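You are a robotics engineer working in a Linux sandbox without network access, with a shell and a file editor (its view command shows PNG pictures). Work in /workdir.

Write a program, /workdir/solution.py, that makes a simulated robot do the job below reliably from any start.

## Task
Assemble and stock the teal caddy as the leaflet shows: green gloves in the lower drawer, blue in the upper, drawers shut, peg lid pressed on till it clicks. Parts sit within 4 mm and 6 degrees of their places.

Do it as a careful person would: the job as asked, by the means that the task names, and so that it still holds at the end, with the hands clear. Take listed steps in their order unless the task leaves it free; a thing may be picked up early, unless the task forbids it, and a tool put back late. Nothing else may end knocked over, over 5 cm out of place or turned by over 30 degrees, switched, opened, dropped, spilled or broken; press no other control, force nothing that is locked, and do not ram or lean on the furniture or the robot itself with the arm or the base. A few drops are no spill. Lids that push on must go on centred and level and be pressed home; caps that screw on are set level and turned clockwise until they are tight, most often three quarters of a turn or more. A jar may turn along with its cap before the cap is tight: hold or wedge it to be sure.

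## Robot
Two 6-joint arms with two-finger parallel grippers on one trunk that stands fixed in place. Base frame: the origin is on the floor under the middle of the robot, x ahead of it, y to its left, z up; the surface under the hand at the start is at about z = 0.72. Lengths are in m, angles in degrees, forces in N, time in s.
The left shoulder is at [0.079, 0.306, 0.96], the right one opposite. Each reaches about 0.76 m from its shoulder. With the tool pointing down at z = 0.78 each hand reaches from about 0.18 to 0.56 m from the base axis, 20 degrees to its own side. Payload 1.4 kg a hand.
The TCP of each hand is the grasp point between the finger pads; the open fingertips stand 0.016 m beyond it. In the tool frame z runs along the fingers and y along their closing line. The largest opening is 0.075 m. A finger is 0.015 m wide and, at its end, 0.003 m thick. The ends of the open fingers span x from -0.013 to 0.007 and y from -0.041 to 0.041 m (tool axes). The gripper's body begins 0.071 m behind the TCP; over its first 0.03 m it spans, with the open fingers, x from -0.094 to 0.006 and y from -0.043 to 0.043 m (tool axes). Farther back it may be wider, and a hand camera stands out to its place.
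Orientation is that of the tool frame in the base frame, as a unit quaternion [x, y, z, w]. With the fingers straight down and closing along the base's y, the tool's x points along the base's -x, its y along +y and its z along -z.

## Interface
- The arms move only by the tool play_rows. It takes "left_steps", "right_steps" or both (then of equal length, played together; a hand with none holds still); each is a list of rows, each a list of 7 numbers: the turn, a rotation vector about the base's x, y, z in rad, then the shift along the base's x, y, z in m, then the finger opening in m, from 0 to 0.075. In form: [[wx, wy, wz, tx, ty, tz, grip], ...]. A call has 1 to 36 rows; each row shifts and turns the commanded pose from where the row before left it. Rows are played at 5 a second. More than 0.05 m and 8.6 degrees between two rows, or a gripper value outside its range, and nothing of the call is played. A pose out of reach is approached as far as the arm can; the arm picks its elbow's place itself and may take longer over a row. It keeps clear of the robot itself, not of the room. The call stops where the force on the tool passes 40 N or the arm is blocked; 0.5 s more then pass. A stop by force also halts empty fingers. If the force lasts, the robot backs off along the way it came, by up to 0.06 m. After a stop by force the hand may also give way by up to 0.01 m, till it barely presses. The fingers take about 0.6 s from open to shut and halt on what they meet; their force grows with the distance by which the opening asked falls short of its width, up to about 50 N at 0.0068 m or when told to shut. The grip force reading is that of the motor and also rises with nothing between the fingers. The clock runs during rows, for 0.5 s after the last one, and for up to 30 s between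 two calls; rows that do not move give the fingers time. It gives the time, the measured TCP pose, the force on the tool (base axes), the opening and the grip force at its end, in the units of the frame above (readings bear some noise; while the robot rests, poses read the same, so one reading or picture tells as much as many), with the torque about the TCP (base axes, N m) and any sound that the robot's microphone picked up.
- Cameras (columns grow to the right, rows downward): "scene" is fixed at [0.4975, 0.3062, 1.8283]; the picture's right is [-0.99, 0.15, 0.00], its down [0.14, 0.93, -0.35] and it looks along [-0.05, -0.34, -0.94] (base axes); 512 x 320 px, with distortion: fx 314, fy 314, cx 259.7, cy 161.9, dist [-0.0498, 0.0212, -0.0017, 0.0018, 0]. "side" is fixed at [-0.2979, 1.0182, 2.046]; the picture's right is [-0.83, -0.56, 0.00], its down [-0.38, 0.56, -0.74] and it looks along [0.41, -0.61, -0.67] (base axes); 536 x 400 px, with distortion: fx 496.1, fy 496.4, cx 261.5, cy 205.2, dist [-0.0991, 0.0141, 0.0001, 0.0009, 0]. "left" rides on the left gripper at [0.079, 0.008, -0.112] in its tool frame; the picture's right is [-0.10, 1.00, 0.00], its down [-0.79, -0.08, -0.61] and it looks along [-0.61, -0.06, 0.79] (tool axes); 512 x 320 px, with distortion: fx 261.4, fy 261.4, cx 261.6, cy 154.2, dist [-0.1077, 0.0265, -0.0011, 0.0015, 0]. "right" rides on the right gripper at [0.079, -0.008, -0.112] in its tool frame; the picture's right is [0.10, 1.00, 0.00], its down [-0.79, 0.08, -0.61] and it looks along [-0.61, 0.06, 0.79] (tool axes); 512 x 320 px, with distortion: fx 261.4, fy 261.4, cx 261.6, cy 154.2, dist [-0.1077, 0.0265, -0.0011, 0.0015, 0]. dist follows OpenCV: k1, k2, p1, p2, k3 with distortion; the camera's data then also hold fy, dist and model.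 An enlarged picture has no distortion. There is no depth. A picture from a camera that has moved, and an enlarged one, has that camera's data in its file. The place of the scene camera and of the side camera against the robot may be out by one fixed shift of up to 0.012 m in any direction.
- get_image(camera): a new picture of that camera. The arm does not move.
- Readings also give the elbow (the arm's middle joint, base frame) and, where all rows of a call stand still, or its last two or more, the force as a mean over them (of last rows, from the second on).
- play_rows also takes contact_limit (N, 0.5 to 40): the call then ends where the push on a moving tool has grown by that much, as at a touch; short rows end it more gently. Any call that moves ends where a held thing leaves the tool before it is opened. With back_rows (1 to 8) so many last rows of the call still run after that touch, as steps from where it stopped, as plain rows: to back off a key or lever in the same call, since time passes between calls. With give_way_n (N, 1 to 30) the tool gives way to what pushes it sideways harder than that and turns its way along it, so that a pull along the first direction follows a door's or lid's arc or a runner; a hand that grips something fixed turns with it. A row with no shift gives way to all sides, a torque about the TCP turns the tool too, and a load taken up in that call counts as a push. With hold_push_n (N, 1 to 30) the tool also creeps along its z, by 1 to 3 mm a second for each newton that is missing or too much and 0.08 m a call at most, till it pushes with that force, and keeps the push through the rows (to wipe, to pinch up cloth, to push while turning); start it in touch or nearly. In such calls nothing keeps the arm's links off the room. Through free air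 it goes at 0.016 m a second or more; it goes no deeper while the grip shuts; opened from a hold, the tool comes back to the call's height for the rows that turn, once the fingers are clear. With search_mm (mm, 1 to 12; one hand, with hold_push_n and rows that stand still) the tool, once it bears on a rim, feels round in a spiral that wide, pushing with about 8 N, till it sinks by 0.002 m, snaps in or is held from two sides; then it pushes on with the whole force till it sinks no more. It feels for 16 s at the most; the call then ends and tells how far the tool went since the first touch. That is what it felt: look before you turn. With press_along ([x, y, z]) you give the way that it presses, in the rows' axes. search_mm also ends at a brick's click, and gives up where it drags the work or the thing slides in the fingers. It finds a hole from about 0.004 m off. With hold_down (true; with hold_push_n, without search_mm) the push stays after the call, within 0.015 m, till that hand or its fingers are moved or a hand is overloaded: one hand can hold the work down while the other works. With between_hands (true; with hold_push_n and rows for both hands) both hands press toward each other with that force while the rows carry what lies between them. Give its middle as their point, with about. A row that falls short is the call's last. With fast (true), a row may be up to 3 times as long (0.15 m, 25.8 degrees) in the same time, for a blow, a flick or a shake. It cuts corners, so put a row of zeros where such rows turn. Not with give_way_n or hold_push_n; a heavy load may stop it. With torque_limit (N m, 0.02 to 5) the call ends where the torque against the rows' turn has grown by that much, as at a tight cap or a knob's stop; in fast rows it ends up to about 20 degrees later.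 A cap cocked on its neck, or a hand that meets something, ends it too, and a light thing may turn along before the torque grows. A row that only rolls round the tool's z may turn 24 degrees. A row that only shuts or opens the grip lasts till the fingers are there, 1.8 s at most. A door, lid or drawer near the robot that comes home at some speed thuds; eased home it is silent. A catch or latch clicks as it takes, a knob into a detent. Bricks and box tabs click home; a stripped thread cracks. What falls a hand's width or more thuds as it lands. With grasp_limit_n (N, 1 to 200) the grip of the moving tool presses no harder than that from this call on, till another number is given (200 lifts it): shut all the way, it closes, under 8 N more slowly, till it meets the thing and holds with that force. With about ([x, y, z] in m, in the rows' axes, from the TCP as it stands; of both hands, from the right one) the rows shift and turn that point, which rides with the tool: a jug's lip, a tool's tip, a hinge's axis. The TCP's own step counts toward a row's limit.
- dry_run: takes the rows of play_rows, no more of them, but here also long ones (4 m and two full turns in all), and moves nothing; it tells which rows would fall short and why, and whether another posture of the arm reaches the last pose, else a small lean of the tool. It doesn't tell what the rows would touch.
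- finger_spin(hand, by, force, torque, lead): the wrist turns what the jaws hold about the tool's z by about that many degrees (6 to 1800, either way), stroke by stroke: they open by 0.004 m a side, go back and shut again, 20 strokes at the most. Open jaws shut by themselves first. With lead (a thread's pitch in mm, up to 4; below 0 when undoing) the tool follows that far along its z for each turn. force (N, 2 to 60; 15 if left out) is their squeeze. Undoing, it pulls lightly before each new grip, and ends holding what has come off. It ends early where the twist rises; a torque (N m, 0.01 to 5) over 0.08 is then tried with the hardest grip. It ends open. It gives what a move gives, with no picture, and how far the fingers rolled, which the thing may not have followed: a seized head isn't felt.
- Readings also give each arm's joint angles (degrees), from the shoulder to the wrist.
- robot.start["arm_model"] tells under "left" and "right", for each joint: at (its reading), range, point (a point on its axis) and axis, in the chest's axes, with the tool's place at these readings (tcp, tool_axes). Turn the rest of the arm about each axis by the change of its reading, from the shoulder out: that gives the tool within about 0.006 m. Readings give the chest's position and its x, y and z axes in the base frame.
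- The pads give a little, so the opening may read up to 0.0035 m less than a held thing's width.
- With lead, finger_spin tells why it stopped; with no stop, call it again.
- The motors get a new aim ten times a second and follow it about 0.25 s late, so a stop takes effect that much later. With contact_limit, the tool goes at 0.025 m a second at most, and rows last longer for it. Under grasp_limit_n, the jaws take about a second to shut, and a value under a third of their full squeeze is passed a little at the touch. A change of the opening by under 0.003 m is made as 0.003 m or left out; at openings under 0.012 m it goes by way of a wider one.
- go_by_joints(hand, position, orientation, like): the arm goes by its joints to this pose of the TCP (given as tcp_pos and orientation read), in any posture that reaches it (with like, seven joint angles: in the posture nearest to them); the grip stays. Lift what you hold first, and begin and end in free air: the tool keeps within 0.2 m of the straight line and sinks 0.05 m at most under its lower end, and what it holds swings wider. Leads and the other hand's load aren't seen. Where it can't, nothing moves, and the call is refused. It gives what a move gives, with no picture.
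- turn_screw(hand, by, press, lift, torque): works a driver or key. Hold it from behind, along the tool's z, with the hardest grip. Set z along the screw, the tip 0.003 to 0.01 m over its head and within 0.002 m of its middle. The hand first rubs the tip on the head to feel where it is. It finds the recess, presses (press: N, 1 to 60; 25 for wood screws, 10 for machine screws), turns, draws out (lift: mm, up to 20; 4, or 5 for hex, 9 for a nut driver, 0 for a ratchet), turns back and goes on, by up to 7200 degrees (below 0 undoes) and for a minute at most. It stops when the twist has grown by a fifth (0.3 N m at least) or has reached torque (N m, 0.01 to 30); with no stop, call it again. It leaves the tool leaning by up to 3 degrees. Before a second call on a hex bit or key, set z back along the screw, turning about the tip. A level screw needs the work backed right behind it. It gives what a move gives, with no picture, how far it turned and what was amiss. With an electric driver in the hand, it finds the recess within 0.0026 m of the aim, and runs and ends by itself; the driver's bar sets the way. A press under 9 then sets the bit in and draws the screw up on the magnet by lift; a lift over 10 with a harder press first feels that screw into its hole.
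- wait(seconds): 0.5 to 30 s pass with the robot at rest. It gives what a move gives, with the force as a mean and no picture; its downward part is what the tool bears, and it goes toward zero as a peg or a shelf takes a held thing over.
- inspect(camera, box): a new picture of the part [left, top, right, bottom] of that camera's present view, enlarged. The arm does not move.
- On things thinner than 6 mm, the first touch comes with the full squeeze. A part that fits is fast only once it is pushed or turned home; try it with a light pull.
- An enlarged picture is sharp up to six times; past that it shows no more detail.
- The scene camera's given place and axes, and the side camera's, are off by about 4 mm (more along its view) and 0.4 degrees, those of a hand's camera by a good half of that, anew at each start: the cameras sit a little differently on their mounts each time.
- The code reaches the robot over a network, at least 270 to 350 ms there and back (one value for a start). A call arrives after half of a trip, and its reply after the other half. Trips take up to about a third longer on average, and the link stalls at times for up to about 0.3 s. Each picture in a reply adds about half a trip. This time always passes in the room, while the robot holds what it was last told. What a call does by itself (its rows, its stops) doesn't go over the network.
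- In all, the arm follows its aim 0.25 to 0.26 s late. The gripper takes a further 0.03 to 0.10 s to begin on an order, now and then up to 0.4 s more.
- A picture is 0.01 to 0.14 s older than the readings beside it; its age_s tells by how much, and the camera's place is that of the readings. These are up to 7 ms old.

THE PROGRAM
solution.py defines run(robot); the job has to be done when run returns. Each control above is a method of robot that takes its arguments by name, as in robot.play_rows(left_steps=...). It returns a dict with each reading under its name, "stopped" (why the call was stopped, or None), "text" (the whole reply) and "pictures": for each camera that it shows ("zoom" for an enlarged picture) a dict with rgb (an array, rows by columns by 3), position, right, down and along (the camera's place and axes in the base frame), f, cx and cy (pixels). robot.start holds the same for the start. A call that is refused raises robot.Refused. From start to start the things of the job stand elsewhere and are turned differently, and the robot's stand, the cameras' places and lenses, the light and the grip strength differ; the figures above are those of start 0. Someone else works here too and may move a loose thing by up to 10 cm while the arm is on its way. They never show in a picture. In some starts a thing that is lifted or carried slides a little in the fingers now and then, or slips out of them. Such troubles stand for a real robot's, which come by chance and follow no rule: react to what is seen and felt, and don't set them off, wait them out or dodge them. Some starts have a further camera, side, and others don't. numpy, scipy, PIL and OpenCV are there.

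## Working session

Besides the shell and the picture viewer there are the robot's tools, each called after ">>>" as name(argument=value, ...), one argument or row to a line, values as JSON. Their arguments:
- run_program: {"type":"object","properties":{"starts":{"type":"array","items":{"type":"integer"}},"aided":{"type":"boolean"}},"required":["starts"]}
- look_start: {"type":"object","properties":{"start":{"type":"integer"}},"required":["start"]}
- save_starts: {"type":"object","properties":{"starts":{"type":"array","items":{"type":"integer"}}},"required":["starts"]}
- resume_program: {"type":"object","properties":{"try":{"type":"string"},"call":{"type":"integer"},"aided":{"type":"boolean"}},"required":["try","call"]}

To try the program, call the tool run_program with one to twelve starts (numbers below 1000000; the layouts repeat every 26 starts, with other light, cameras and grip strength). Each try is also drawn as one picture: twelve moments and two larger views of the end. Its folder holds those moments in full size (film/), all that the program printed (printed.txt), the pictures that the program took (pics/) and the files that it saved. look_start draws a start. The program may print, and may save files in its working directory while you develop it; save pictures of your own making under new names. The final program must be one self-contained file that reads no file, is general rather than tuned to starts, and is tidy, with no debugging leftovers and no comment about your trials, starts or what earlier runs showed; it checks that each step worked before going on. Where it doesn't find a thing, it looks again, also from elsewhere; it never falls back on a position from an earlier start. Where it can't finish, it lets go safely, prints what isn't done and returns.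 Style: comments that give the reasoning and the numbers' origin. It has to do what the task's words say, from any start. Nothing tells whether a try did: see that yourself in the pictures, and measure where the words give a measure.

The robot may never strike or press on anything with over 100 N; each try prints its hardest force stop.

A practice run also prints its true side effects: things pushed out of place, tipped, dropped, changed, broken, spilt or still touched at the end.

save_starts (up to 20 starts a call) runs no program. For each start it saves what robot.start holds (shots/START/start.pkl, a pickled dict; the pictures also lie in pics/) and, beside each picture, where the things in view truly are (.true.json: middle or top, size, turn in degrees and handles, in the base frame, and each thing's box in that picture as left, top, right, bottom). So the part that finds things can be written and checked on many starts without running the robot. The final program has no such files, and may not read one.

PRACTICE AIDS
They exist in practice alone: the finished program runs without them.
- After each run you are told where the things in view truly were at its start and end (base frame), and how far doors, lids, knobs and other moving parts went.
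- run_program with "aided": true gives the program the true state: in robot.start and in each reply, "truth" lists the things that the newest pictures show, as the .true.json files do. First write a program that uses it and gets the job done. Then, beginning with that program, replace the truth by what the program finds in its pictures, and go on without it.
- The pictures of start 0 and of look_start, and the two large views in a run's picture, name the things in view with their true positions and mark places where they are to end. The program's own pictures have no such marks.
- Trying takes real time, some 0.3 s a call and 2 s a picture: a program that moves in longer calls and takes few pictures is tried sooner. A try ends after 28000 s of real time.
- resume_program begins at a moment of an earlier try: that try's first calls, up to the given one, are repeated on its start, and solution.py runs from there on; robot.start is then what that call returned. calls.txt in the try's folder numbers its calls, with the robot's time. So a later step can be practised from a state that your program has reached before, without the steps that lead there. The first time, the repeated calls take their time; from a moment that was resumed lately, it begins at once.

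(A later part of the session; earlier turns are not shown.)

>>> run_program(
  starts=[312,315,316,317,321,322,323,324,326,327,328,330],
)

```text
start 312: the program ran to its end; ended at 1152 s after 535 calls; force stops 0; side effects: none; picture: runs/050_start312/film.png
truly, at the start (base frame, m): long divider middle [0.62, -0.26, 0.753], turned 0.0 degrees; short divider middle [0.455, -0.12, 0.747], turned -90.0 degrees; short divider middle [0.455, -0.162, 0.747], turned -90.0 degrees; short divider middle [0.455, -0.204, 0.747], turned -90.0 degrees; white drawer middle [0.615, 0.27, 0.746], turned -90.0 degrees; white drawer middle [0.615, 0.143, 0.746], turned -90.0 degrees; green glove bundle middle [0.43, 0.275, 0.734], turned -90.0 degrees; blue glove bundle middle [0.43, 0.18, 0.734], turned -90.0 degrees; plaster tape roll middle [0.405, 0.1, 0.736], turned -90.0 degrees; pink lotion bottle middle [0.48, -0.385, 0.78], turned -90.0 degrees; red dressing carton middle [0.48, -0.305, 0.764], turned -90.0 degrees; brown antiseptic bottle middle [0.395, -0.255, 0.763], turned -90.0 degrees; yellow cotton bud tub middle [0.395, -0.32, 0.764], turned -90.0 degrees; purple gauze roll middle [0.395, -0.39, 0.761], turned -90.0 degrees; peg lid middle [0.625, -0.36, 0.746], turned -90.0 degrees; grey parts tray middle [0.53, -0.055, 0.729], turned -90.0 degrees
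truly, at the end (base frame, m): long divider middle [0.583, -0.107, 0.757], turned 89.0 degrees; short divider middle [0.547, -0.081, 0.751], turned -90.0 degrees; short divider middle [0.546, -0.133, 0.751], turned -91.0 degrees; short divider middle [0.621, -0.108, 0.751], turned -90.0 degrees; white drawer middle [0.573, 0.023, 0.8], turned -91.0 degrees; white drawer middle [0.573, 0.021, 0.75], turned -91.0 degrees; green glove bundle middle [0.583, 0.021, 0.742], turned -91.0 degrees; blue glove bundle middle [0.584, 0.022, 0.792], turned -91.0 degrees; plaster tape roll middle [0.584, 0.021, 0.846], turned -90.0 degrees; pink lotion bottle middle [0.623, -0.07, 0.784], turned -91.0 degrees; red dressing carton middle [0.62, -0.146, 0.768], turned -91.0 degrees; brown antiseptic bottle middle [0.546, -0.053, 0.767], turned -90.0 degrees; yellow cotton bud tub middle [0.543, -0.106, 0.768], turned -90.0 degrees; purple gauze roll middle [0.544, -0.159, 0.765], turned -90.0 degrees; peg lid middle [0.584, 0.021, 0.847], turned -91.0 degrees

start 315: the program ran to its end; ended at 1102 s after 518 calls; force stops 0; side effects: none; picture: runs/050_start315/film.png
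truly, at the start (base frame, m): long divider middle [0.62, -0.31, 0.753], turned 0.0 degrees; short divider middle [0.455, -0.17, 0.747], turned -90.0 degrees; short divider middle [0.455, -0.212, 0.747], turned -90.0 degrees; short divider middle [0.455, -0.254, 0.747], turned -90.0 degrees; white drawer middle [0.615, 0.22, 0.746], turned -90.0 degrees; white drawer middle [0.615, 0.093, 0.746], turned -90.0 degrees; green glove bundle middle [0.43, 0.225, 0.734], turned -90.0 degrees; blue glove bundle middle [0.43, 0.13, 0.734], turned -90.0 degrees; plaster tape roll middle [0.405, 0.05, 0.736], turned -90.0 degrees; pink lotion bottle middle [0.48, -0.435, 0.78], turned -90.0 degrees; red dressing carton middle [0.48, -0.355, 0.764], turned -90.0 degrees; brown antiseptic bottle middle [0.395, -0.305, 0.763], turned -90.0 degrees; yellow cotton bud tub middle [0.395, -0.37, 0.764], turned -90.0 degrees; purple gauze roll middle [0.395, -0.44, 0.761], turned -90.0 degrees; peg lid middle [0.625, -0.41, 0.746], turned -90.0 degrees; grey parts tray middle [0.53, -0.105, 0.729], turned -90.0 degrees
truly, at the end (base frame, m): long divider middle [0.606, -0.146, 0.757], turned 91.0 degrees; short divider middle [0.57, -0.172, 0.751], turned -89.0 degrees; short divider middle [0.569, -0.12, 0.751], turned -89.0 degrees; short divider middle [0.644, -0.145, 0.751], turned -89.0 degrees; white drawer middle [0.594, -0.017, 0.75], turned -90.0 degrees; white drawer middle [0.593, -0.018, 0.8], turned -89.0 degrees; green glove bundle middle [0.603, -0.018, 0.742], turned -89.0 degrees; blue glove bundle middle [0.602, -0.018, 0.792], turned -90.0 degrees; plaster tape roll middle [0.603, -0.018, 0.846], turned -89.0 degrees; pink lotion bottle middle [0.642,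 -0.105, 0.784], turned -90.0 degrees; red dressing carton middle [0.645, -0.184, 0.768], turned -89.0 degrees; brown antiseptic bottle middle [0.569, -0.094, 0.767], turned -90.0 degrees; yellow cotton bud tub middle [0.568, -0.147, 0.768], turned -90.0 degrees; purple gauze roll middle [0.571, -0.198, 0.765], turned -90.0 degrees; peg lid middle [0.605, -0.018, 0.847], turned -90.0 degrees

start 316: the program ran to its end; ended at 1236 s after 553 calls; force stops 0; side effects: none; picture: runs/050_start316/film.png
truly, at the start (base frame, m): long divider middle [0.62, -0.26, 0.753], turned 0.0 degrees; short divider middle [0.455, -0.12, 0.747], turned -90.0 degrees; short divider middle [0.455, -0.162, 0.747], turned -90.0 degrees; short divider middle [0.455, -0.204, 0.747], turned -90.0 degrees; white drawer middle [0.615, 0.27, 0.746], turned -90.0 degrees; white drawer middle [0.615, 0.143, 0.746], turned -90.0 degrees; green glove bundle middle [0.43, 0.275, 0.734], turned -90.0 degrees; blue glove bundle middle [0.43, 0.18, 0.734], turned -90.0 degrees; plaster tape roll middle [0.405, 0.1, 0.736], turned -90.0 degrees; pink lotion bottle middle [0.48, -0.385, 0.78], turned -90.0 degrees; red dressing carton middle [0.48, -0.305, 0.764], turned -90.0 degrees; brown antiseptic bottle middle [0.395, -0.255, 0.763], turned -90.0 degrees; yellow cotton bud tub middle [0.395, -0.32, 0.764], turned -90.0 degrees; purple gauze roll middle [0.395, -0.39, 0.761], turned -90.0 degrees; peg lid middle [0.625, -0.36, 0.746], turned -90.0 degrees; grey parts tray middle [0.53, -0.055, 0.729], turned -90.0 degrees
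truly, at the end (base frame, m): long divider middle [0.586, -0.106, 0.757], turned 90.0 degrees; short divider middle [0.548, -0.132, 0.751], turned -90.0 degrees; short divider middle [0.623, -0.106, 0.751], turned -89.0 degrees; short divider middle [0.549, -0.08, 0.751], turned -90.0 degrees; white drawer middle [0.574, 0.024, 0.8], turned -90.0 degrees; white drawer middle [0.574, 0.024, 0.75], turned -90.0 degrees; green glove bundle middle [0.583, 0.023, 0.742], turned -91.0 degrees; blue glove bundle middle [0.585, 0.023, 0.792], turned -91.0 degrees; plaster tape roll middle [0.585, 0.022, 0.846], turned -90.0 degrees; pink lotion bottle middle [0.622, -0.066, 0.784], turned -90.0 degrees; red dressing carton middle [0.624, -0.143, 0.768], turned -90.0 degrees; brown antiseptic bottle middle [0.55, -0.052, 0.767], turned -90.0 degrees; yellow cotton bud tub middle [0.548, -0.108, 0.768], turned -90.0 degrees; purple gauze roll middle [0.549, -0.157, 0.765], turned -90.0 degrees; peg lid middle [0.586, 0.023, 0.847], turned -90.0 degrees

start 317: the program ran to its end; ended at 1264 s after 559 calls; force stops 0; side effects: none; picture: runs/050_start317/film.png
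truly, at the start (base frame, m): long divider middle [0.62, -0.21, 0.753], turned 0.0 degrees; short divider middle [0.455, -0.07, 0.747], turned -90.0 degrees; short divider middle [0.455, -0.112, 0.747], turned -90.0 degrees; short divider middle [0.455, -0.154, 0.747], turned -90.0 degrees; white drawer middle [0.615, 0.32, 0.746], turned -90.0 degrees; white drawer middle [0.615, 0.193, 0.746], turned -90.0 degrees; green glove bundle middle [0.43, 0.325, 0.734], turned -90.0 degrees; blue glove bundle middle [0.43, 0.23, 0.734], turned -90.0 degrees; plaster tape roll middle [0.405, 0.15, 0.736], turned -90.0 degrees; pink lotion bottle middle [0.48, -0.335, 0.78], turned -90.0 degrees; red dressing carton middle [0.48, -0.255, 0.764], turned -90.0 degrees; brown antiseptic bottle middle [0.395, -0.205, 0.763], turned -90.0 degrees; yellow cotton bud tub middle [0.395, -0.27, 0.764], turned -90.0 degrees; purple gauze roll middle [0.395, -0.34, 0.761], turned -90.0 degrees; peg lid middle [0.625, -0.31, 0.746], turned -90.0 degrees; grey parts tray middle [0.53, -0.005, 0.729], turned -90.0 degrees
truly, at the end (base frame, m): long divider middle [0.585, -0.076, 0.757], turned 90.0 degrees; short divider middle [0.622, -0.077, 0.751], turned -90.0 degrees; short divider middle [0.548, -0.102, 0.751], turned -90.0 degrees; short divider middle [0.548, -0.05, 0.751], turned -90.0 degrees; white drawer middle [0.573, 0.05, 0.75], turned -90.0 degrees; white drawer middle [0.573, 0.052, 0.8], turned -90.0 degrees; green glove bundle middle [0.582, 0.051, 0.742], turned -87.0 degrees; blue glove bundle middle [0.583, 0.052, 0.792], turned -90.0 degrees; plaster tape roll middle [0.584, 0.053, 0.846], turned -90.0 degrees; pink lotion bottle middle [0.623, -0.037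, 0.784], turned -90.0 degrees; red dressing carton middle [0.622, -0.113, 0.768], turned -90.0 degrees; brown antiseptic bottle middle [0.548, -0.024, 0.767], turned -90.0 degrees; yellow cotton bud tub middle [0.547, -0.076, 0.768], turned -89.0 degrees; purple gauze roll middle [0.549, -0.128, 0.765], turned -90.0 degrees; peg lid middle [0.584, 0.052, 0.847], turned -90.0 degrees
Attempt 1 at the lower drawer: the left arm was stopped: stopped in row 8 (left hand): the held thing left the tool; the commanded pose is now the measured one.
Attempt 2 at the lower drawer: the left arm was stopped: stopped in row 7 (left hand): the held thing left the tool; the commanded pose is now the measured one.

start 321: the program ran to its end; ended at 1160 s after 525 calls; force stops 0; side effects: none; picture: runs/050_start321/film.png
truly, at the start (base frame, m): long divider middle [0.62, -0.21, 0.753], turned 0.0 degrees; short divider middle [0.455, -0.07, 0.747], turned -90.0 degrees; short divider middle [0.455, -0.112, 0.747], turned -90.0 degrees; short divider middle [0.455, -0.154, 0.747], turned -90.0 degrees; white drawer middle [0.615, 0.32, 0.746], turned -90.0 degrees; white drawer middle [0.615, 0.193, 0.746], turned -90.0 degrees; green glove bundle middle [0.43, 0.325, 0.734], turned -90.0 degrees; blue glove bundle middle [0.43, 0.23, 0.734], turned -90.0 degrees; plaster tape roll middle [0.405, 0.15, 0.736], turned -90.0 degrees; pink lotion bottle middle [0.48, -0.335, 0.78], turned -90.0 degrees; red dressing carton middle [0.48, -0.255, 0.764], turned -90.0 degrees; brown antiseptic bottle middle [0.395, -0.205, 0.763], turned -90.0 degrees; yellow cotton bud tub middle [0.395, -0.27, 0.764], turned -90.0 degrees; purple gauze roll middle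 [0.395, -0.34, 0.761], turned -90.0 degrees; peg lid middle [0.625, -0.31, 0.746], turned -90.0 degrees; grey parts tray middle [0.53, -0.005, 0.729], turned -90.0 degrees
truly, at the end (base frame, m): long divider middle [0.594, -0.074, 0.757], turned 90.0 degrees; short divider middle [0.557, -0.049, 0.751], turned -90.0 degrees; short divider middle [0.631, -0.074, 0.751], turned -90.0 degrees; short divider middle [0.557, -0.1, 0.751], turned -90.0 degrees; white drawer middle [0.582, 0.055, 0.8], turned -90.0 degrees; white drawer middle [0.582, 0.053, 0.75], turned -90.0 degrees; green glove bundle middle [0.591, 0.054, 0.742], turned -90.0 degrees; blue glove bundle middle [0.591, 0.052, 0.792], turned -89.0 degrees; plaster tape roll middle [0.592, 0.055, 0.846], turned -91.0 degrees; pink lotion bottle middle [0.632, -0.035, 0.784], turned -90.0 degrees; red dressing carton middle [0.631, -0.111, 0.768], turned -90.0 degrees; brown antiseptic bottle middle [0.557, -0.022, 0.767], turned -91.0 degrees; yellow cotton bud tub middle [0.555, -0.075, 0.768], turned -90.0 degrees; purple gauze roll middle [0.558, -0.125, 0.765], turned -90.0 degrees; peg lid middle [0.593, 0.054, 0.847], turned -90.0 degrees

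start 322: the program ran to its end; ended at 1121 s after 489 calls; force stops 0; side effects: none; picture: runs/050_start322/film.png
truly, at the start (base frame, m): long divider middle [0.57, -0.21, 0.753], turned 0.0 degrees; short divider middle [0.405, -0.07, 0.747], turned -90.0 degrees; short divider middle [0.405, -0.112, 0.747], turned -90.0 degrees; short divider middle [0.405, -0.154, 0.747], turned -90.0 degrees; white drawer middle [0.565, 0.32, 0.746], turned -90.0 degrees; white drawer middle [0.565, 0.193, 0.746], turned -90.0 degrees; green glove bundle middle [0.38, 0.325, 0.734], turned -90.0 degrees; blue glove bundle middle [0.38, 0.23, 0.734], turned -90.0 degrees; plaster tape roll middle [0.355, 0.15, 0.736], turned -90.0 degrees; pink lotion bottle middle [0.43, -0.335, 0.78], turned -90.0 degrees; red dressing carton middle [0.43, -0.255, 0.764], turned -90.0 degrees; brown antiseptic bottle middle [0.345, -0.205, 0.763], turned -90.0 degrees; yellow cotton bud tub middle [0.345, -0.27, 0.764], turned -90.0 degrees; purple gauze roll middle [0.345, -0.34, 0.761], turned -90.0 degrees; peg lid middle [0.575, -0.31, 0.746], turned -90.0 degrees; grey parts tray middle [0.48, -0.005, 0.729], turned -90.0 degrees
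truly, at the end (base frame, m): long divider middle [0.584, -0.082, 0.757], turned 89.0 degrees; short divider middle [0.547, -0.106, 0.751], turned -91.0 degrees; short divider middle [0.62, -0.082, 0.751], turned -91.0 degrees; short divider middle [0.548, -0.055, 0.751], turned -91.0 degrees; white drawer middle [0.573, 0.046, 0.8], turned -91.0 degrees; white drawer middle [0.573, 0.046, 0.75], turned -90.0 degrees; green glove bundle middle [0.582, 0.047, 0.742], turned -91.0 degrees; blue glove bundle middle [0.584, 0.048, 0.792], turned -90.0 degrees; plaster tape roll middle [0.584, 0.048, 0.846], turned -89.0 degrees; pink lotion bottle middle [0.623, -0.043, 0.784], turned -90.0 degrees; red dressing carton middle [0.621, -0.119, 0.768], turned -91.0 degrees; brown antiseptic bottle middle [0.548, -0.027, 0.767], turned -90.0 degrees; yellow cotton bud tub middle [0.547, -0.082, 0.768], turned -91.0 degrees; purple gauze roll middle [0.547, -0.132, 0.765], turned -91.0 degrees; peg lid middle [0.585, 0.047, 0.847], turned -90.0 degrees

start 323: the program ran to its end; ended at 1171 s after 493 calls; force stops 0; side effects: none; picture: runs/050_start323/film.png
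truly, at the start (base frame, m): long divider middle [0.62, -0.31, 0.753], turned 0.0 degrees; short divider middle [0.455, -0.17, 0.747], turned -90.0 degrees; short divider middle [0.455, -0.212, 0.747], turned -90.0 degrees; short divider middle [0.455, -0.254, 0.747], turned -90.0 degrees; white drawer middle [0.615, 0.22, 0.746], turned -90.0 degrees; white drawer middle [0.615, 0.093, 0.746], turned -90.0 degrees; green glove bundle middle [0.43, 0.225, 0.734], turned -90.0 degrees; blue glove bundle middle [0.43, 0.13, 0.734], turned -90.0 degrees; plaster tape roll middle [0.405, 0.05, 0.736], turned -90.0 degrees; pink lotion bottle middle [0.48, -0.435, 0.78], turned -90.0 degrees; red dressing carton middle [0.48, -0.355, 0.764], turned -90.0 degrees; brown antiseptic bottle middle [0.395, -0.305, 0.763], turned -90.0 degrees; yellow cotton bud tub middle [0.395, -0.37, 0.764], turned -90.0 degrees; purple gauze roll middle [0.395, -0.44, 0.761], turned -90.0 degrees; peg lid middle [0.625, -0.41, 0.746], turned -90.0 degrees; grey parts tray middle [0.53, -0.105, 0.729], turned -90.0 degrees
truly, at the end (base frame, m): long divider middle [0.587, -0.155, 0.757], turned 90.0 degrees; short divider middle [0.624, -0.155, 0.751], turned -90.0 degrees; short divider middle [0.551, -0.128, 0.751], turned -90.0 degrees; short divider middle [0.549, -0.18, 0.751], turned -90.0 degrees; white drawer middle [0.576, -0.026, 0.75], turned -91.0 degrees; white drawer middle [0.576, -0.026, 0.8], turned -90.0 degrees; green glove bundle middle [0.586, -0.027, 0.742], turned -90.0 degrees; blue glove bundle middle [0.586, -0.026, 0.792], turned -91.0 degrees; plaster tape roll middle [0.586, -0.027, 0.846], turned -90.0 degrees; pink lotion bottle middle [0.625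, -0.114, 0.784], turned -89.0 degrees; red dressing carton middle [0.624, -0.193, 0.768], turned -90.0 degrees; brown antiseptic bottle middle [0.55, -0.103, 0.767], turned -91.0 degrees; yellow cotton bud tub middle [0.548, -0.156, 0.768], turned -91.0 degrees; purple gauze roll middle [0.55, -0.207, 0.765], turned -91.0 degrees; peg lid middle [0.587, -0.026, 0.847], turned -90.0 degrees

start 324: the program ran to its end; ended at 1100 s after 494 calls; force stops 0; side effects: none; picture: runs/050_start324/film.png
truly, at the start (base frame, m): long divider middle [0.57, -0.21, 0.753], turned 0.0 degrees; short divider middle [0.405, -0.07, 0.747], turned -90.0 degrees; short divider middle [0.405, -0.112, 0.747], turned -90.0 degrees; short divider middle [0.405, -0.154, 0.747], turned -90.0 degrees; white drawer middle [0.565, 0.32, 0.746], turned -90.0 degrees; white drawer middle [0.565, 0.193, 0.746], turned -90.0 degrees; green glove bundle middle [0.38, 0.325, 0.734], turned -90.0 degrees; blue glove bundle middle [0.38, 0.23, 0.734], turned -90.0 degrees; plaster tape roll middle [0.355, 0.15, 0.736], turned -90.0 degrees; pink lotion bottle middle [0.43, -0.335, 0.78], turned -90.0 degrees; red dressing carton middle [0.43, -0.255, 0.764], turned -90.0 degrees; brown antiseptic bottle middle [0.345, -0.205, 0.763], turned -90.0 degrees; yellow cotton bud tub middle [0.345, -0.27, 0.764], turned -90.0 degrees; purple gauze roll middle [0.345, -0.34, 0.761], turned -90.0 degrees; peg lid middle [0.575, -0.31, 0.746], turned -90.0 degrees; grey parts tray middle [0.48, -0.005, 0.729], turned -90.0 degrees
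truly, at the end (base frame, m): long divider middle [0.583, -0.082, 0.757], turned 90.0 degrees; short divider middle [0.546, -0.109, 0.751], turned -90.0 degrees; short divider middle [0.619, -0.083, 0.751], turned -89.0 degrees; short divider middle [0.546, -0.057, 0.751], turned -90.0 degrees; white drawer middle [0.571, 0.044, 0.8], turned -90.0 degrees; white drawer middle [0.571, 0.045, 0.75], turned -90.0 degrees; green glove bundle middle [0.58, 0.049, 0.742], turned -89.0 degrees; blue glove bundle middle [0.579, 0.047, 0.792], turned -90.0 degrees; plaster tape roll middle [0.583, 0.046, 0.846], turned -90.0 degrees; pink lotion bottle middle [0.619, -0.044, 0.784], turned -89.0 degrees; red dressing carton middle [0.619, -0.121, 0.768], turned -90.0 degrees; brown antiseptic bottle middle [0.546, -0.031, 0.767], turned -90.0 degrees; yellow cotton bud tub middle [0.544, -0.083, 0.768], turned -90.0 degrees; purple gauze roll middle [0.546, -0.135, 0.765], turned -90.0 degrees; peg lid middle [0.582, 0.046, 0.847], turned -90.0 degrees

start 326: the program ran to its end; ended at 1044 s after 478 calls; force stops 0; side effects: none; picture: runs/050_start326/film.png
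truly, at the start (base frame, m): long divider middle [0.57, -0.21, 0.753], turned 0.0 degrees; short divider middle [0.405, -0.07, 0.747], turned -90.0 degrees; short divider middle [0.405, -0.112, 0.747], turned -90.0 degrees; short divider middle [0.405, -0.154, 0.747], turned -90.0 degrees; white drawer middle [0.565, 0.32, 0.746], turned -90.0 degrees; white drawer middle [0.565, 0.193, 0.746], turned -90.0 degrees; green glove bundle middle [0.38, 0.325, 0.734], turned -90.0 degrees; blue glove bundle middle [0.38, 0.23, 0.734], turned -90.0 degrees; plaster tape roll middle [0.355, 0.15, 0.736], turned -90.0 degrees; pink lotion bottle middle [0.43, -0.335, 0.78], turned -90.0 degrees; red dressing carton middle [0.43, -0.255, 0.764], turned -90.0 degrees; brown antiseptic bottle middle [0.345, -0.205, 0.763], turned -90.0 degrees; yellow cotton bud tub middle [0.345, -0.27, 0.764], turned -90.0 degrees; purple gauze roll middle [0.345, -0.34, 0.761], turned -90.0 degrees; peg lid middle [0.575, -0.31, 0.746], turned -90.0 degrees; grey parts tray middle [0.48, -0.005, 0.729], turned -90.0 degrees
truly, at the end (base frame, m): long divider middle [0.58, -0.079, 0.757], turned 90.0 degrees; short divider middle [0.543, -0.053, 0.751], turned -90.0 degrees; short divider middle [0.617, -0.079, 0.751], turned -90.0 degrees; short divider middle [0.543, -0.105, 0.751], turned -90.0 degrees; white drawer middle [0.568, 0.05, 0.75], turned -90.0 degrees; white drawer middle [0.567, 0.051, 0.8], turned -90.0 degrees; green glove bundle middle [0.579, 0.049, 0.742], turned -88.0 degrees; blue glove bundle middle [0.578, 0.05, 0.792], turned -90.0 degrees; plaster tape roll middle [0.579, 0.05, 0.846], turned -91.0 degrees; pink lotion bottle middle [0.616, -0.038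, 0.784], turned -90.0 degrees; red dressing carton middle [0.617, -0.117, 0.768], turned -90.0 degrees; brown antiseptic bottle middle [0.542, -0.027, 0.767], turned -90.0 degrees; yellow cotton bud tub middle [0.54, -0.081, 0.768], turned -91.0 degrees; purple gauze roll middle [0.543, -0.13, 0.765], turned -90.0 degrees; peg lid middle [0.579, 0.05, 0.847], turned -90.0 degrees

start 327: the program ran to its end; ended at 1192 s after 525 calls; force stops 0; side effects: none; picture: runs/050_start327/film.png
truly, at the start (base frame, m): long divider middle [0.62, -0.26, 0.753], turned 0.0 degrees; short divider middle [0.455, -0.12, 0.747], turned -90.0 degrees; short divider middle [0.455, -0.162, 0.747], turned -90.0 degrees; short divider middle [0.455, -0.204, 0.747], turned -90.0 degrees; white drawer middle [0.615, 0.27, 0.746], turned -90.0 degrees; white drawer middle [0.615, 0.143, 0.746], turned -90.0 degrees; green glove bundle middle [0.43, 0.275, 0.734], turned -90.0 degrees; blue glove bundle middle [0.43, 0.18, 0.734], turned -90.0 degrees; plaster tape roll middle [0.405, 0.1, 0.736], turned -90.0 degrees; pink lotion bottle middle [0.48, -0.385, 0.78], turned -90.0 degrees; red dressing carton middle [0.48, -0.305, 0.764], turned -90.0 degrees; brown antiseptic bottle middle [0.395, -0.255, 0.763], turned -90.0 degrees; yellow cotton bud tub middle [0.395, -0.32, 0.764], turned -90.0 degrees; purple gauze roll middle [0.395, -0.39, 0.761], turned -90.0 degrees; peg lid middle [0.625, -0.36, 0.746], turned -90.0 degrees; grey parts tray middle [0.53, -0.055, 0.729], turned -90.0 degrees
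truly, at the end (base frame, m): long divider middle [0.583, -0.106, 0.757], turned 89.0 degrees; short divider middle [0.546, -0.132, 0.751], turned -90.0 degrees; short divider middle [0.62, -0.106, 0.751], turned -90.0 degrees; short divider middle [0.547, -0.08, 0.751], turned -91.0 degrees; white drawer middle [0.573, 0.02, 0.75], turned -91.0 degrees; white drawer middle [0.573, 0.024, 0.8], turned -91.0 degrees; green glove bundle middle [0.582, 0.023, 0.742], turned -90.0 degrees; blue glove bundle middle [0.584, 0.025, 0.792], turned -90.0 degrees; plaster tape roll middle [0.583, 0.022, 0.846], turned -94.0 degrees; pink lotion bottle middle [0.624, -0.065, 0.784], turned -90.0 degrees; red dressing carton middle [0.621, -0.144, 0.768], turned -91.0 degrees; brown antiseptic bottle middle [0.547, -0.054, 0.767], turned -90.0 degrees; yellow cotton bud tub middle [0.546, -0.108, 0.768], turned -91.0 degrees; purple gauze roll middle [0.546, -0.158, 0.765], turned -93.0 degrees; peg lid middle [0.584, 0.022, 0.847], turned -91.0 degrees

start 328: the program ran to its end; ended at 1785 s after 800 calls; force stops 0; side effects: none; picture: runs/050_start328/film.png
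truly, at the start (base frame, m): long divider middle [0.62, -0.21, 0.753], turned 0.0 degrees; short divider middle [0.455, -0.07, 0.747], turned -90.0 degrees; short divider middle [0.455, -0.112, 0.747], turned -90.0 degrees; short divider middle [0.455, -0.154, 0.747], turned -90.0 degrees; white drawer middle [0.615, 0.32, 0.746], turned -90.0 degrees; white drawer middle [0.615, 0.193, 0.746], turned -90.0 degrees; green glove bundle middle [0.43, 0.325, 0.734], turned -90.0 degrees; blue glove bundle middle [0.43, 0.23, 0.734], turned -90.0 degrees; plaster tape roll middle [0.405, 0.15, 0.736], turned -90.0 degrees; pink lotion bottle middle [0.48, -0.335, 0.78], turned -90.0 degrees; red dressing carton middle [0.48, -0.255, 0.764], turned -90.0 degrees; brown antiseptic bottle middle [0.395, -0.205, 0.763], turned -90.0 degrees; yellow cotton bud tub middle [0.395, -0.27, 0.764], turned -90.0 degrees; purple gauze roll middle [0.395, -0.34, 0.761], turned -90.0 degrees; peg lid middle [0.625, -0.31, 0.746], turned -90.0 degrees; grey parts tray middle [0.53, -0.005, 0.729], turned -90.0 degrees
truly, at the end (base frame, m): long divider middle [0.576, -0.079, 0.757], turned 90.0 degrees; short divider middle [0.613, -0.079, 0.751], turned -90.0 degrees; short divider middle [0.539, -0.105, 0.751], turned -90.0 degrees; short divider middle [0.539, -0.053, 0.751], turned -90.0 degrees; white drawer middle [0.564, 0.05, 0.8], turned -90.0 degrees; white drawer middle [0.564, 0.049, 0.75], turned -90.0 degrees; green glove bundle middle [0.572, 0.053, 0.742], turned -92.0 degrees; blue glove bundle middle [0.573, 0.05, 0.792], turned -90.0 degrees; plaster tape roll middle [0.575, 0.05, 0.846], turned -90.0 degrees; pink lotion bottle middle [0.609, -0.04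, 0.784], turned -89.0 degrees; red dressing carton middle [0.612, -0.119, 0.768], turned -90.0 degrees; brown antiseptic bottle middle [0.536, -0.027, 0.767], turned -90.0 degrees; yellow cotton bud tub middle [0.536, -0.08, 0.768], turned -90.0 degrees; purple gauze roll middle [0.541, -0.132, 0.765], turned -90.0 degrees; peg lid middle [0.576, 0.049, 0.847], turned -90.0 degrees
Attempt 1 at the lower drawer: the left arm was stopped: row 13 (row 13: the arm would meet the robot's body; short by 0.004 m and 1.0 degrees).
Attempt 2 at the lower drawer: the left arm was stopped: stopped in row 5 (left hand): the held thing left the tool; the commanded pose is now the measured one.
Attempt 3 at the lower drawer: the drawer does not go into the tower.
Attempt 1 at the yellow tub: the part rests on something above its place.

start 330: the program ran to its end; ended at 1140 s after 514 calls; force stops 0; side effects: none; picture: runs/050_start330/film.png
truly, at the start (base frame, m): long divider middle [0.57, -0.26, 0.753], turned 0.0 degrees; short divider middle [0.405, -0.12, 0.747], turned -90.0 degrees; short divider middle [0.405, -0.162, 0.747], turned -90.0 degrees; short divider middle [0.405, -0.204, 0.747], turned -90.0 degrees; white drawer middle [0.565, 0.27, 0.746], turned -90.0 degrees; white drawer middle [0.565, 0.143, 0.746], turned -90.0 degrees; green glove bundle middle [0.38, 0.275, 0.734], turned -90.0 degrees; blue glove bundle middle [0.38, 0.18, 0.734], turned -90.0 degrees; plaster tape roll middle [0.355, 0.1, 0.736], turned -90.0 degrees; pink lotion bottle middle [0.43, -0.385, 0.78], turned -90.0 degrees; red dressing carton middle [0.43, -0.305, 0.764], turned -90.0 degrees; brown antiseptic bottle middle [0.345, -0.255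, 0.763], turned -90.0 degrees; yellow cotton bud tub middle [0.345, -0.32, 0.764], turned -90.0 degrees; purple gauze roll middle [0.345, -0.39, 0.761], turned -90.0 degrees; peg lid middle [0.575, -0.36, 0.746], turned -90.0 degrees; grey parts tray middle [0.48, -0.055, 0.729], turned -90.0 degrees
truly, at the end (base frame, m): long divider middle [0.578, -0.091, 0.757], turned 91.0 degrees; short divider middle [0.615, -0.091, 0.751], turned -89.0 degrees; short divider middle [0.542, -0.119, 0.751], turned -88.0 degrees; short divider middle [0.541, -0.066, 0.751], turned -89.0 degrees; white drawer middle [0.564, 0.038, 0.8], turned -89.0 degrees; white drawer middle [0.564, 0.035, 0.75], turned -89.0 degrees; green glove bundle middle [0.574, 0.037, 0.742], turned -92.0 degrees; blue glove bundle middle [0.576, 0.035, 0.792], turned -89.0 degrees; plaster tape roll middle [0.574, 0.037, 0.846], turned -90.0 degrees; pink lotion bottle middle [0.616, -0.052, 0.784], turned -91.0 degrees; red dressing carton middle [0.616, -0.128, 0.768], turned -89.0 degrees; brown antiseptic bottle middle [0.541, -0.038, 0.767], turned -89.0 degrees; yellow cotton bud tub middle [0.541, -0.094, 0.768], turned -89.0 degrees; purple gauze roll middle [0.542, -0.145, 0.765], turned -89.0 degrees; peg lid middle [0.575, 0.037, 0.847], turned -88.0 degrees
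```

```bash
cd /workdir && cmp solution.py final_049.py && echo same; ls runs/050_start328 runs/050_start317; for d in runs/050_*; do echo "== $d"; cat $d/printed.txt; done; grep -i -E "thud|left the tool|crack" runs/050_*/calls.txt | cut -c1-220 | head -30
```

```text
same
runs/050_start317:
calls.txt
film
film.png
pics
printed.txt
solution.py

runs/050_start328:
calls.txt
film
film.png
pics
printed.txt
solution.py
== runs/050_start312
== runs/050_start315
== runs/050_start316
== runs/050_start317
Attempt 1 at the lower drawer: the left arm was stopped: stopped in row 8 (left hand): the held thing left the tool; the commanded pose is now the measured one.
Attempt 2 at the lower drawer: the left arm was stopped: stopped in row 7 (left hand): the held thing left the tool; the commanded pose is now the measured one.
== runs/050_start321
== runs/050_start322
== runs/050_start323
== runs/050_start324
== runs/050_start326
== runs/050_start327
== runs/050_start328
Attempt 1 at the lower drawer: the left arm was stopped: row 13 (row 13: the arm would meet the robot's body; short by 0.004 m and 1.0 degrees).
Attempt 2 at the lower drawer: the left arm was stopped: stopped in row 5 (left hand): the held thing left the tool; the commanded pose is now the measured one.
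Attempt 3 at the lower drawer: the drawer does not go into the tower.
Attempt 1 at the yellow tub: the part rests on something above its place.
== runs/050_start330
```

View /workdir/runs/050_start328/film.png

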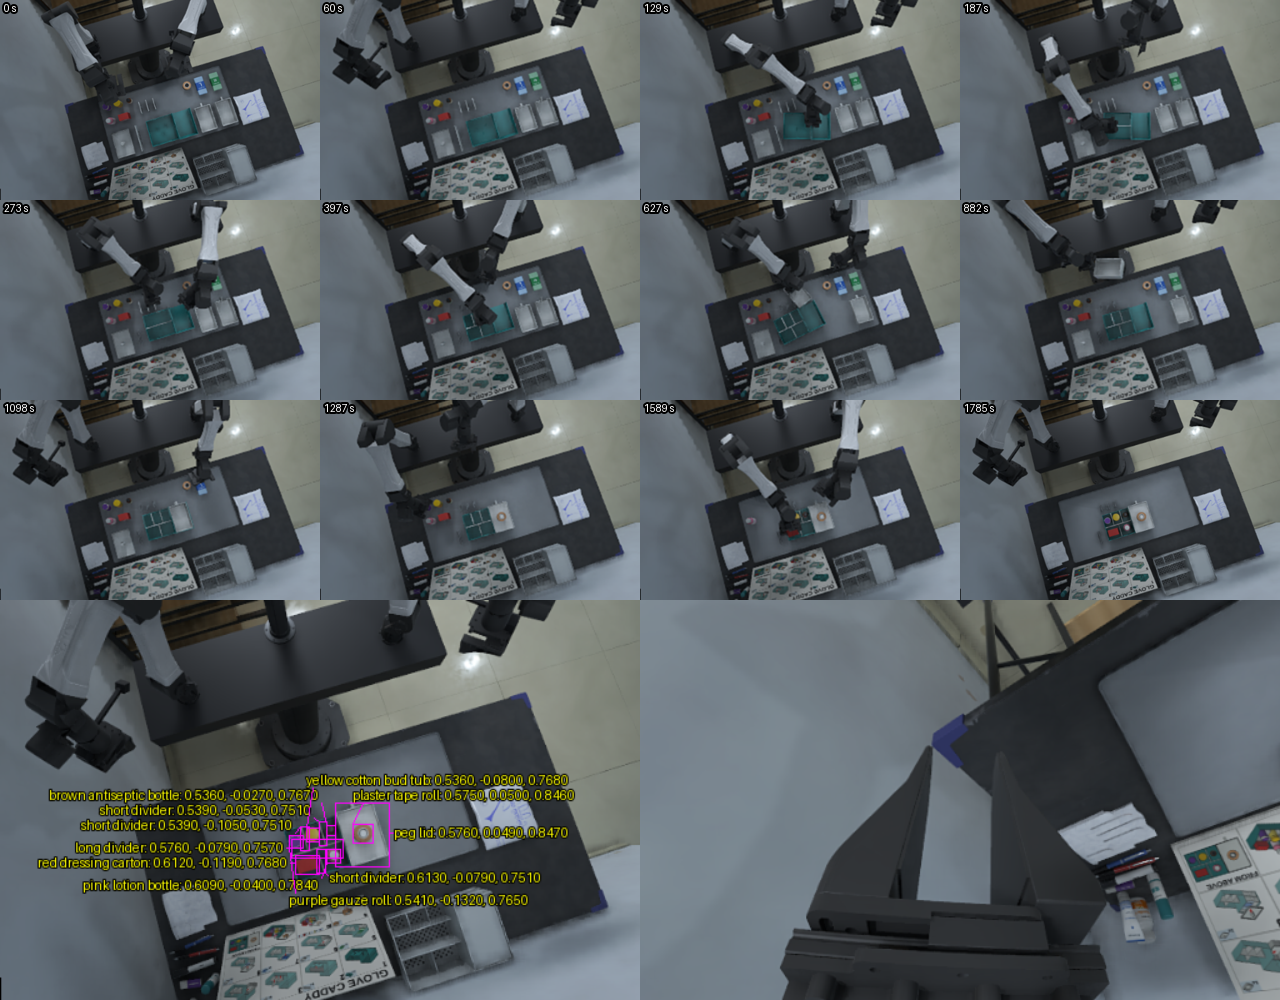

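View /workdir/runs/050_start317/film.png

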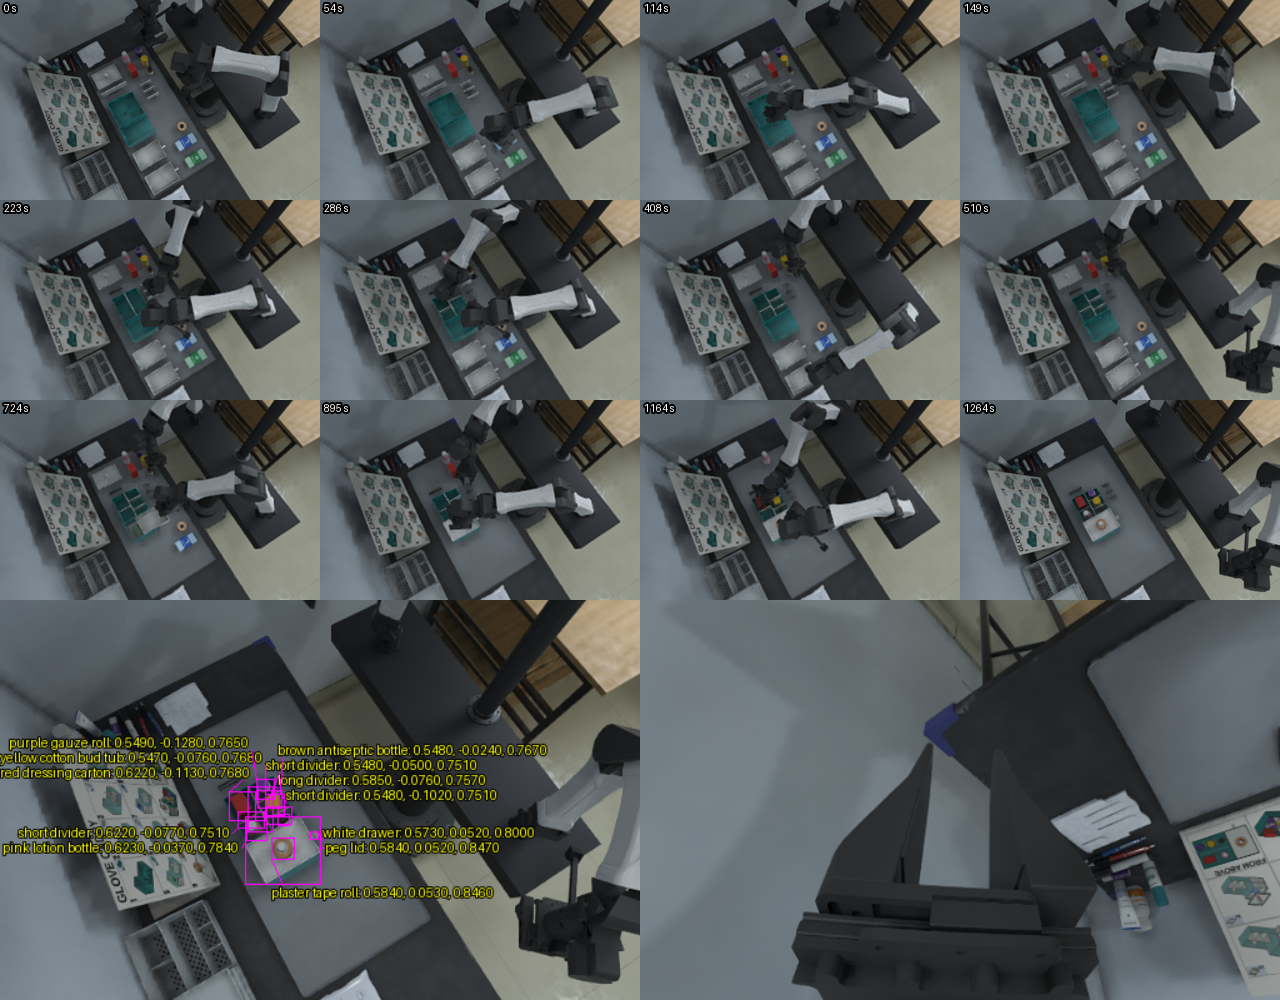

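```bash
cd /workdir && cat > t/end050.py <<'E'
import numpy as np
# long, s,s,s, drawer,drawer, green, blue, tape, pink, red, brown, yellow, purple, lid  (x,y mm) ; caddy turn
D={
312:(-1,[(583,-107),(547,-81),(546,-133),(621,-108),(573,23),(573,21),(583,21),(584,22),(584,21),(623,-70),(620,-146),(546,-53),(543,-106),(544,-159),(584,21)]),
315:(1,[(606,-146),(570,-172),(569,-120),(644,-145),(594,-17),(593,-18),(603,-18),(602,-18),(603,-18),(642,-105),(645,-184),(569,-94),(568,-147),(571,-198),(605,-18)]),
316:(0,[(586,-106),(548,-132),(623,-106),(549,-80),(574,24),(574,24),(583,23),(585,23),(585,22),(622,-66),(624,-143),(550,-52),(548,-108),(549,-157),(586,23)]),
317:(0,[(585,-76),(622,-77),(548,-102),(548,-50),(573,50),(573,52),(582,51),(583,52),(584,53),(623,-37),(622,-113),(548,-24),(547,-76),(549,-128),(584,52)]),
321:(0,[(594,-74),(557,-49),(631,-74),(557,-100),(582,55),(582,53),(591,54),(591,52),(592,55),(632,-35),(631,-111),(557,-22),(555,-75),(558,-125),(593,54)]),
322:(-1,[(584,-82),(547,-106),(620,-82),(548,-55),(573,46),(573,46),(582,47),(584,48),(584,48),(623,-43),(621,-119),(548,-27),(547,-82),(547,-132),(585,47)]),
323:(0,[(587,-155),(624,-155),(551,-128),(549,-180),(576,-26),(576,-26),(586,-27),(586,-26),(586,-27),(625,-114),(624,-193),(550,-103),(548,-156),(550,-207),(587,-26)]),
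324:(0,[(583,-82),(546,-109),(619,-83),(546,-57),(571,44),(571,45),(580,49),(579,47),(583,46),(619,-44),(619,-121),(546,-31),(544,-83),(546,-135),(582,46)]),
326:(0,[(580,-79),(543,-53),(617,-79),(543,-105),(568,50),(567,51),(579,49),(578,50),(579,50),(616,-38),(617,-117),(542,-27),(540,-81),(543,-130),(579,50)]),
327:(-1,[(583,-106),(546,-132),(620,-106),(547,-80),(573,20),(573,24),(582,23),(584,25),(583,22),(624,-65),(621,-144),(547,-54),(546,-108),(546,-158),(584,22)]),
328:(0,[(576,-79),(613,-79),(539,-105),(539,-53),(564,50),(564,49),(572,53),(573,50),(575,50),(609,-40),(612,-119),(536,-27),(536,-80),(541,-132),(576,49)]),
330:(1,[(578,-91),(615,-91),(542,-119),(541,-66),(564,38),(564,35),(574,37),(576,35),(574,37),(616,-52),(616,-128),(541,-38),(541,-94),(542,-145),(575,37)]),
}
names='long s s s dr dr green blue tape pink red brown yellow purple lid'.split()
W={'long':[(0,0)],'s':[(37,0),(-37,26),(-37,-26)],'dr':[(-11,128)],'green':[(0,128)],'blue':[(0,128)],'tape':[(0,128)],'lid':[(0,128)],'pink':[(37,39)],'red':[(37,-39)],'brown':[(-37,52)],'yellow':[(-37,0)],'purple':[(-37,-52)]}
for s,(a,P) in D.items():
    P=np.array(P,float); d=P[14]-P[0]; th=np.arctan2(-d[0],d[1])
    R=np.array([[np.cos(th),np.sin(th)],[-np.sin(th),np.cos(th)]])
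    Q=(P-P[0])@R.T
    e=[min(np.linalg.norm(q-np.array(w)) for w in W[n]) for n,q in zip(names,Q)]
    parts=[(x,n) for x,n in zip(e,names) if n in('s','dr','lid')]
    st=[(x,n) for x,n in zip(e,names) if n not in('long','s','dr','lid')]
    print(s,'parts max %.1f %s'%max(parts),'| stock max %.1f %s'%max(st))
E
python3 t/end050.py; cmp solution.py runs/050_start328/solution.py && echo "final = tested"; head -5 runs/050_start328/calls.txt | cut -c1-200
```

```text
312 parts max 1.9 dr | stock max 3.2 pink
315 parts max 1.2 s | stock max 3.0 blue
316 parts max 2.2 dr | stock max 3.2 green
317 parts max 1.9 dr | stock max 2.2 green
321 parts max 1.1 dr | stock max 2.8 blue
322 parts max 1.7 s | stock max 3.2 green
323 parts max 1.4 s | stock max 2.2 yellow
324 parts max 1.9 dr | stock max 3.6 green
326 parts max 2.3 dr | stock max 3.5 yellow
327 parts max 2.1 dr | stock max 4.3 pink
328 parts max 1.4 dr | stock max 5.7 green
330 parts max 1.7 dr | stock max 2.2 brown
final = tested
1 5.2 s play_rows
2 9.5 s play_rows
3 9.9 s get_image
4 11.4 s inspect
5 12.0 s inspect
```

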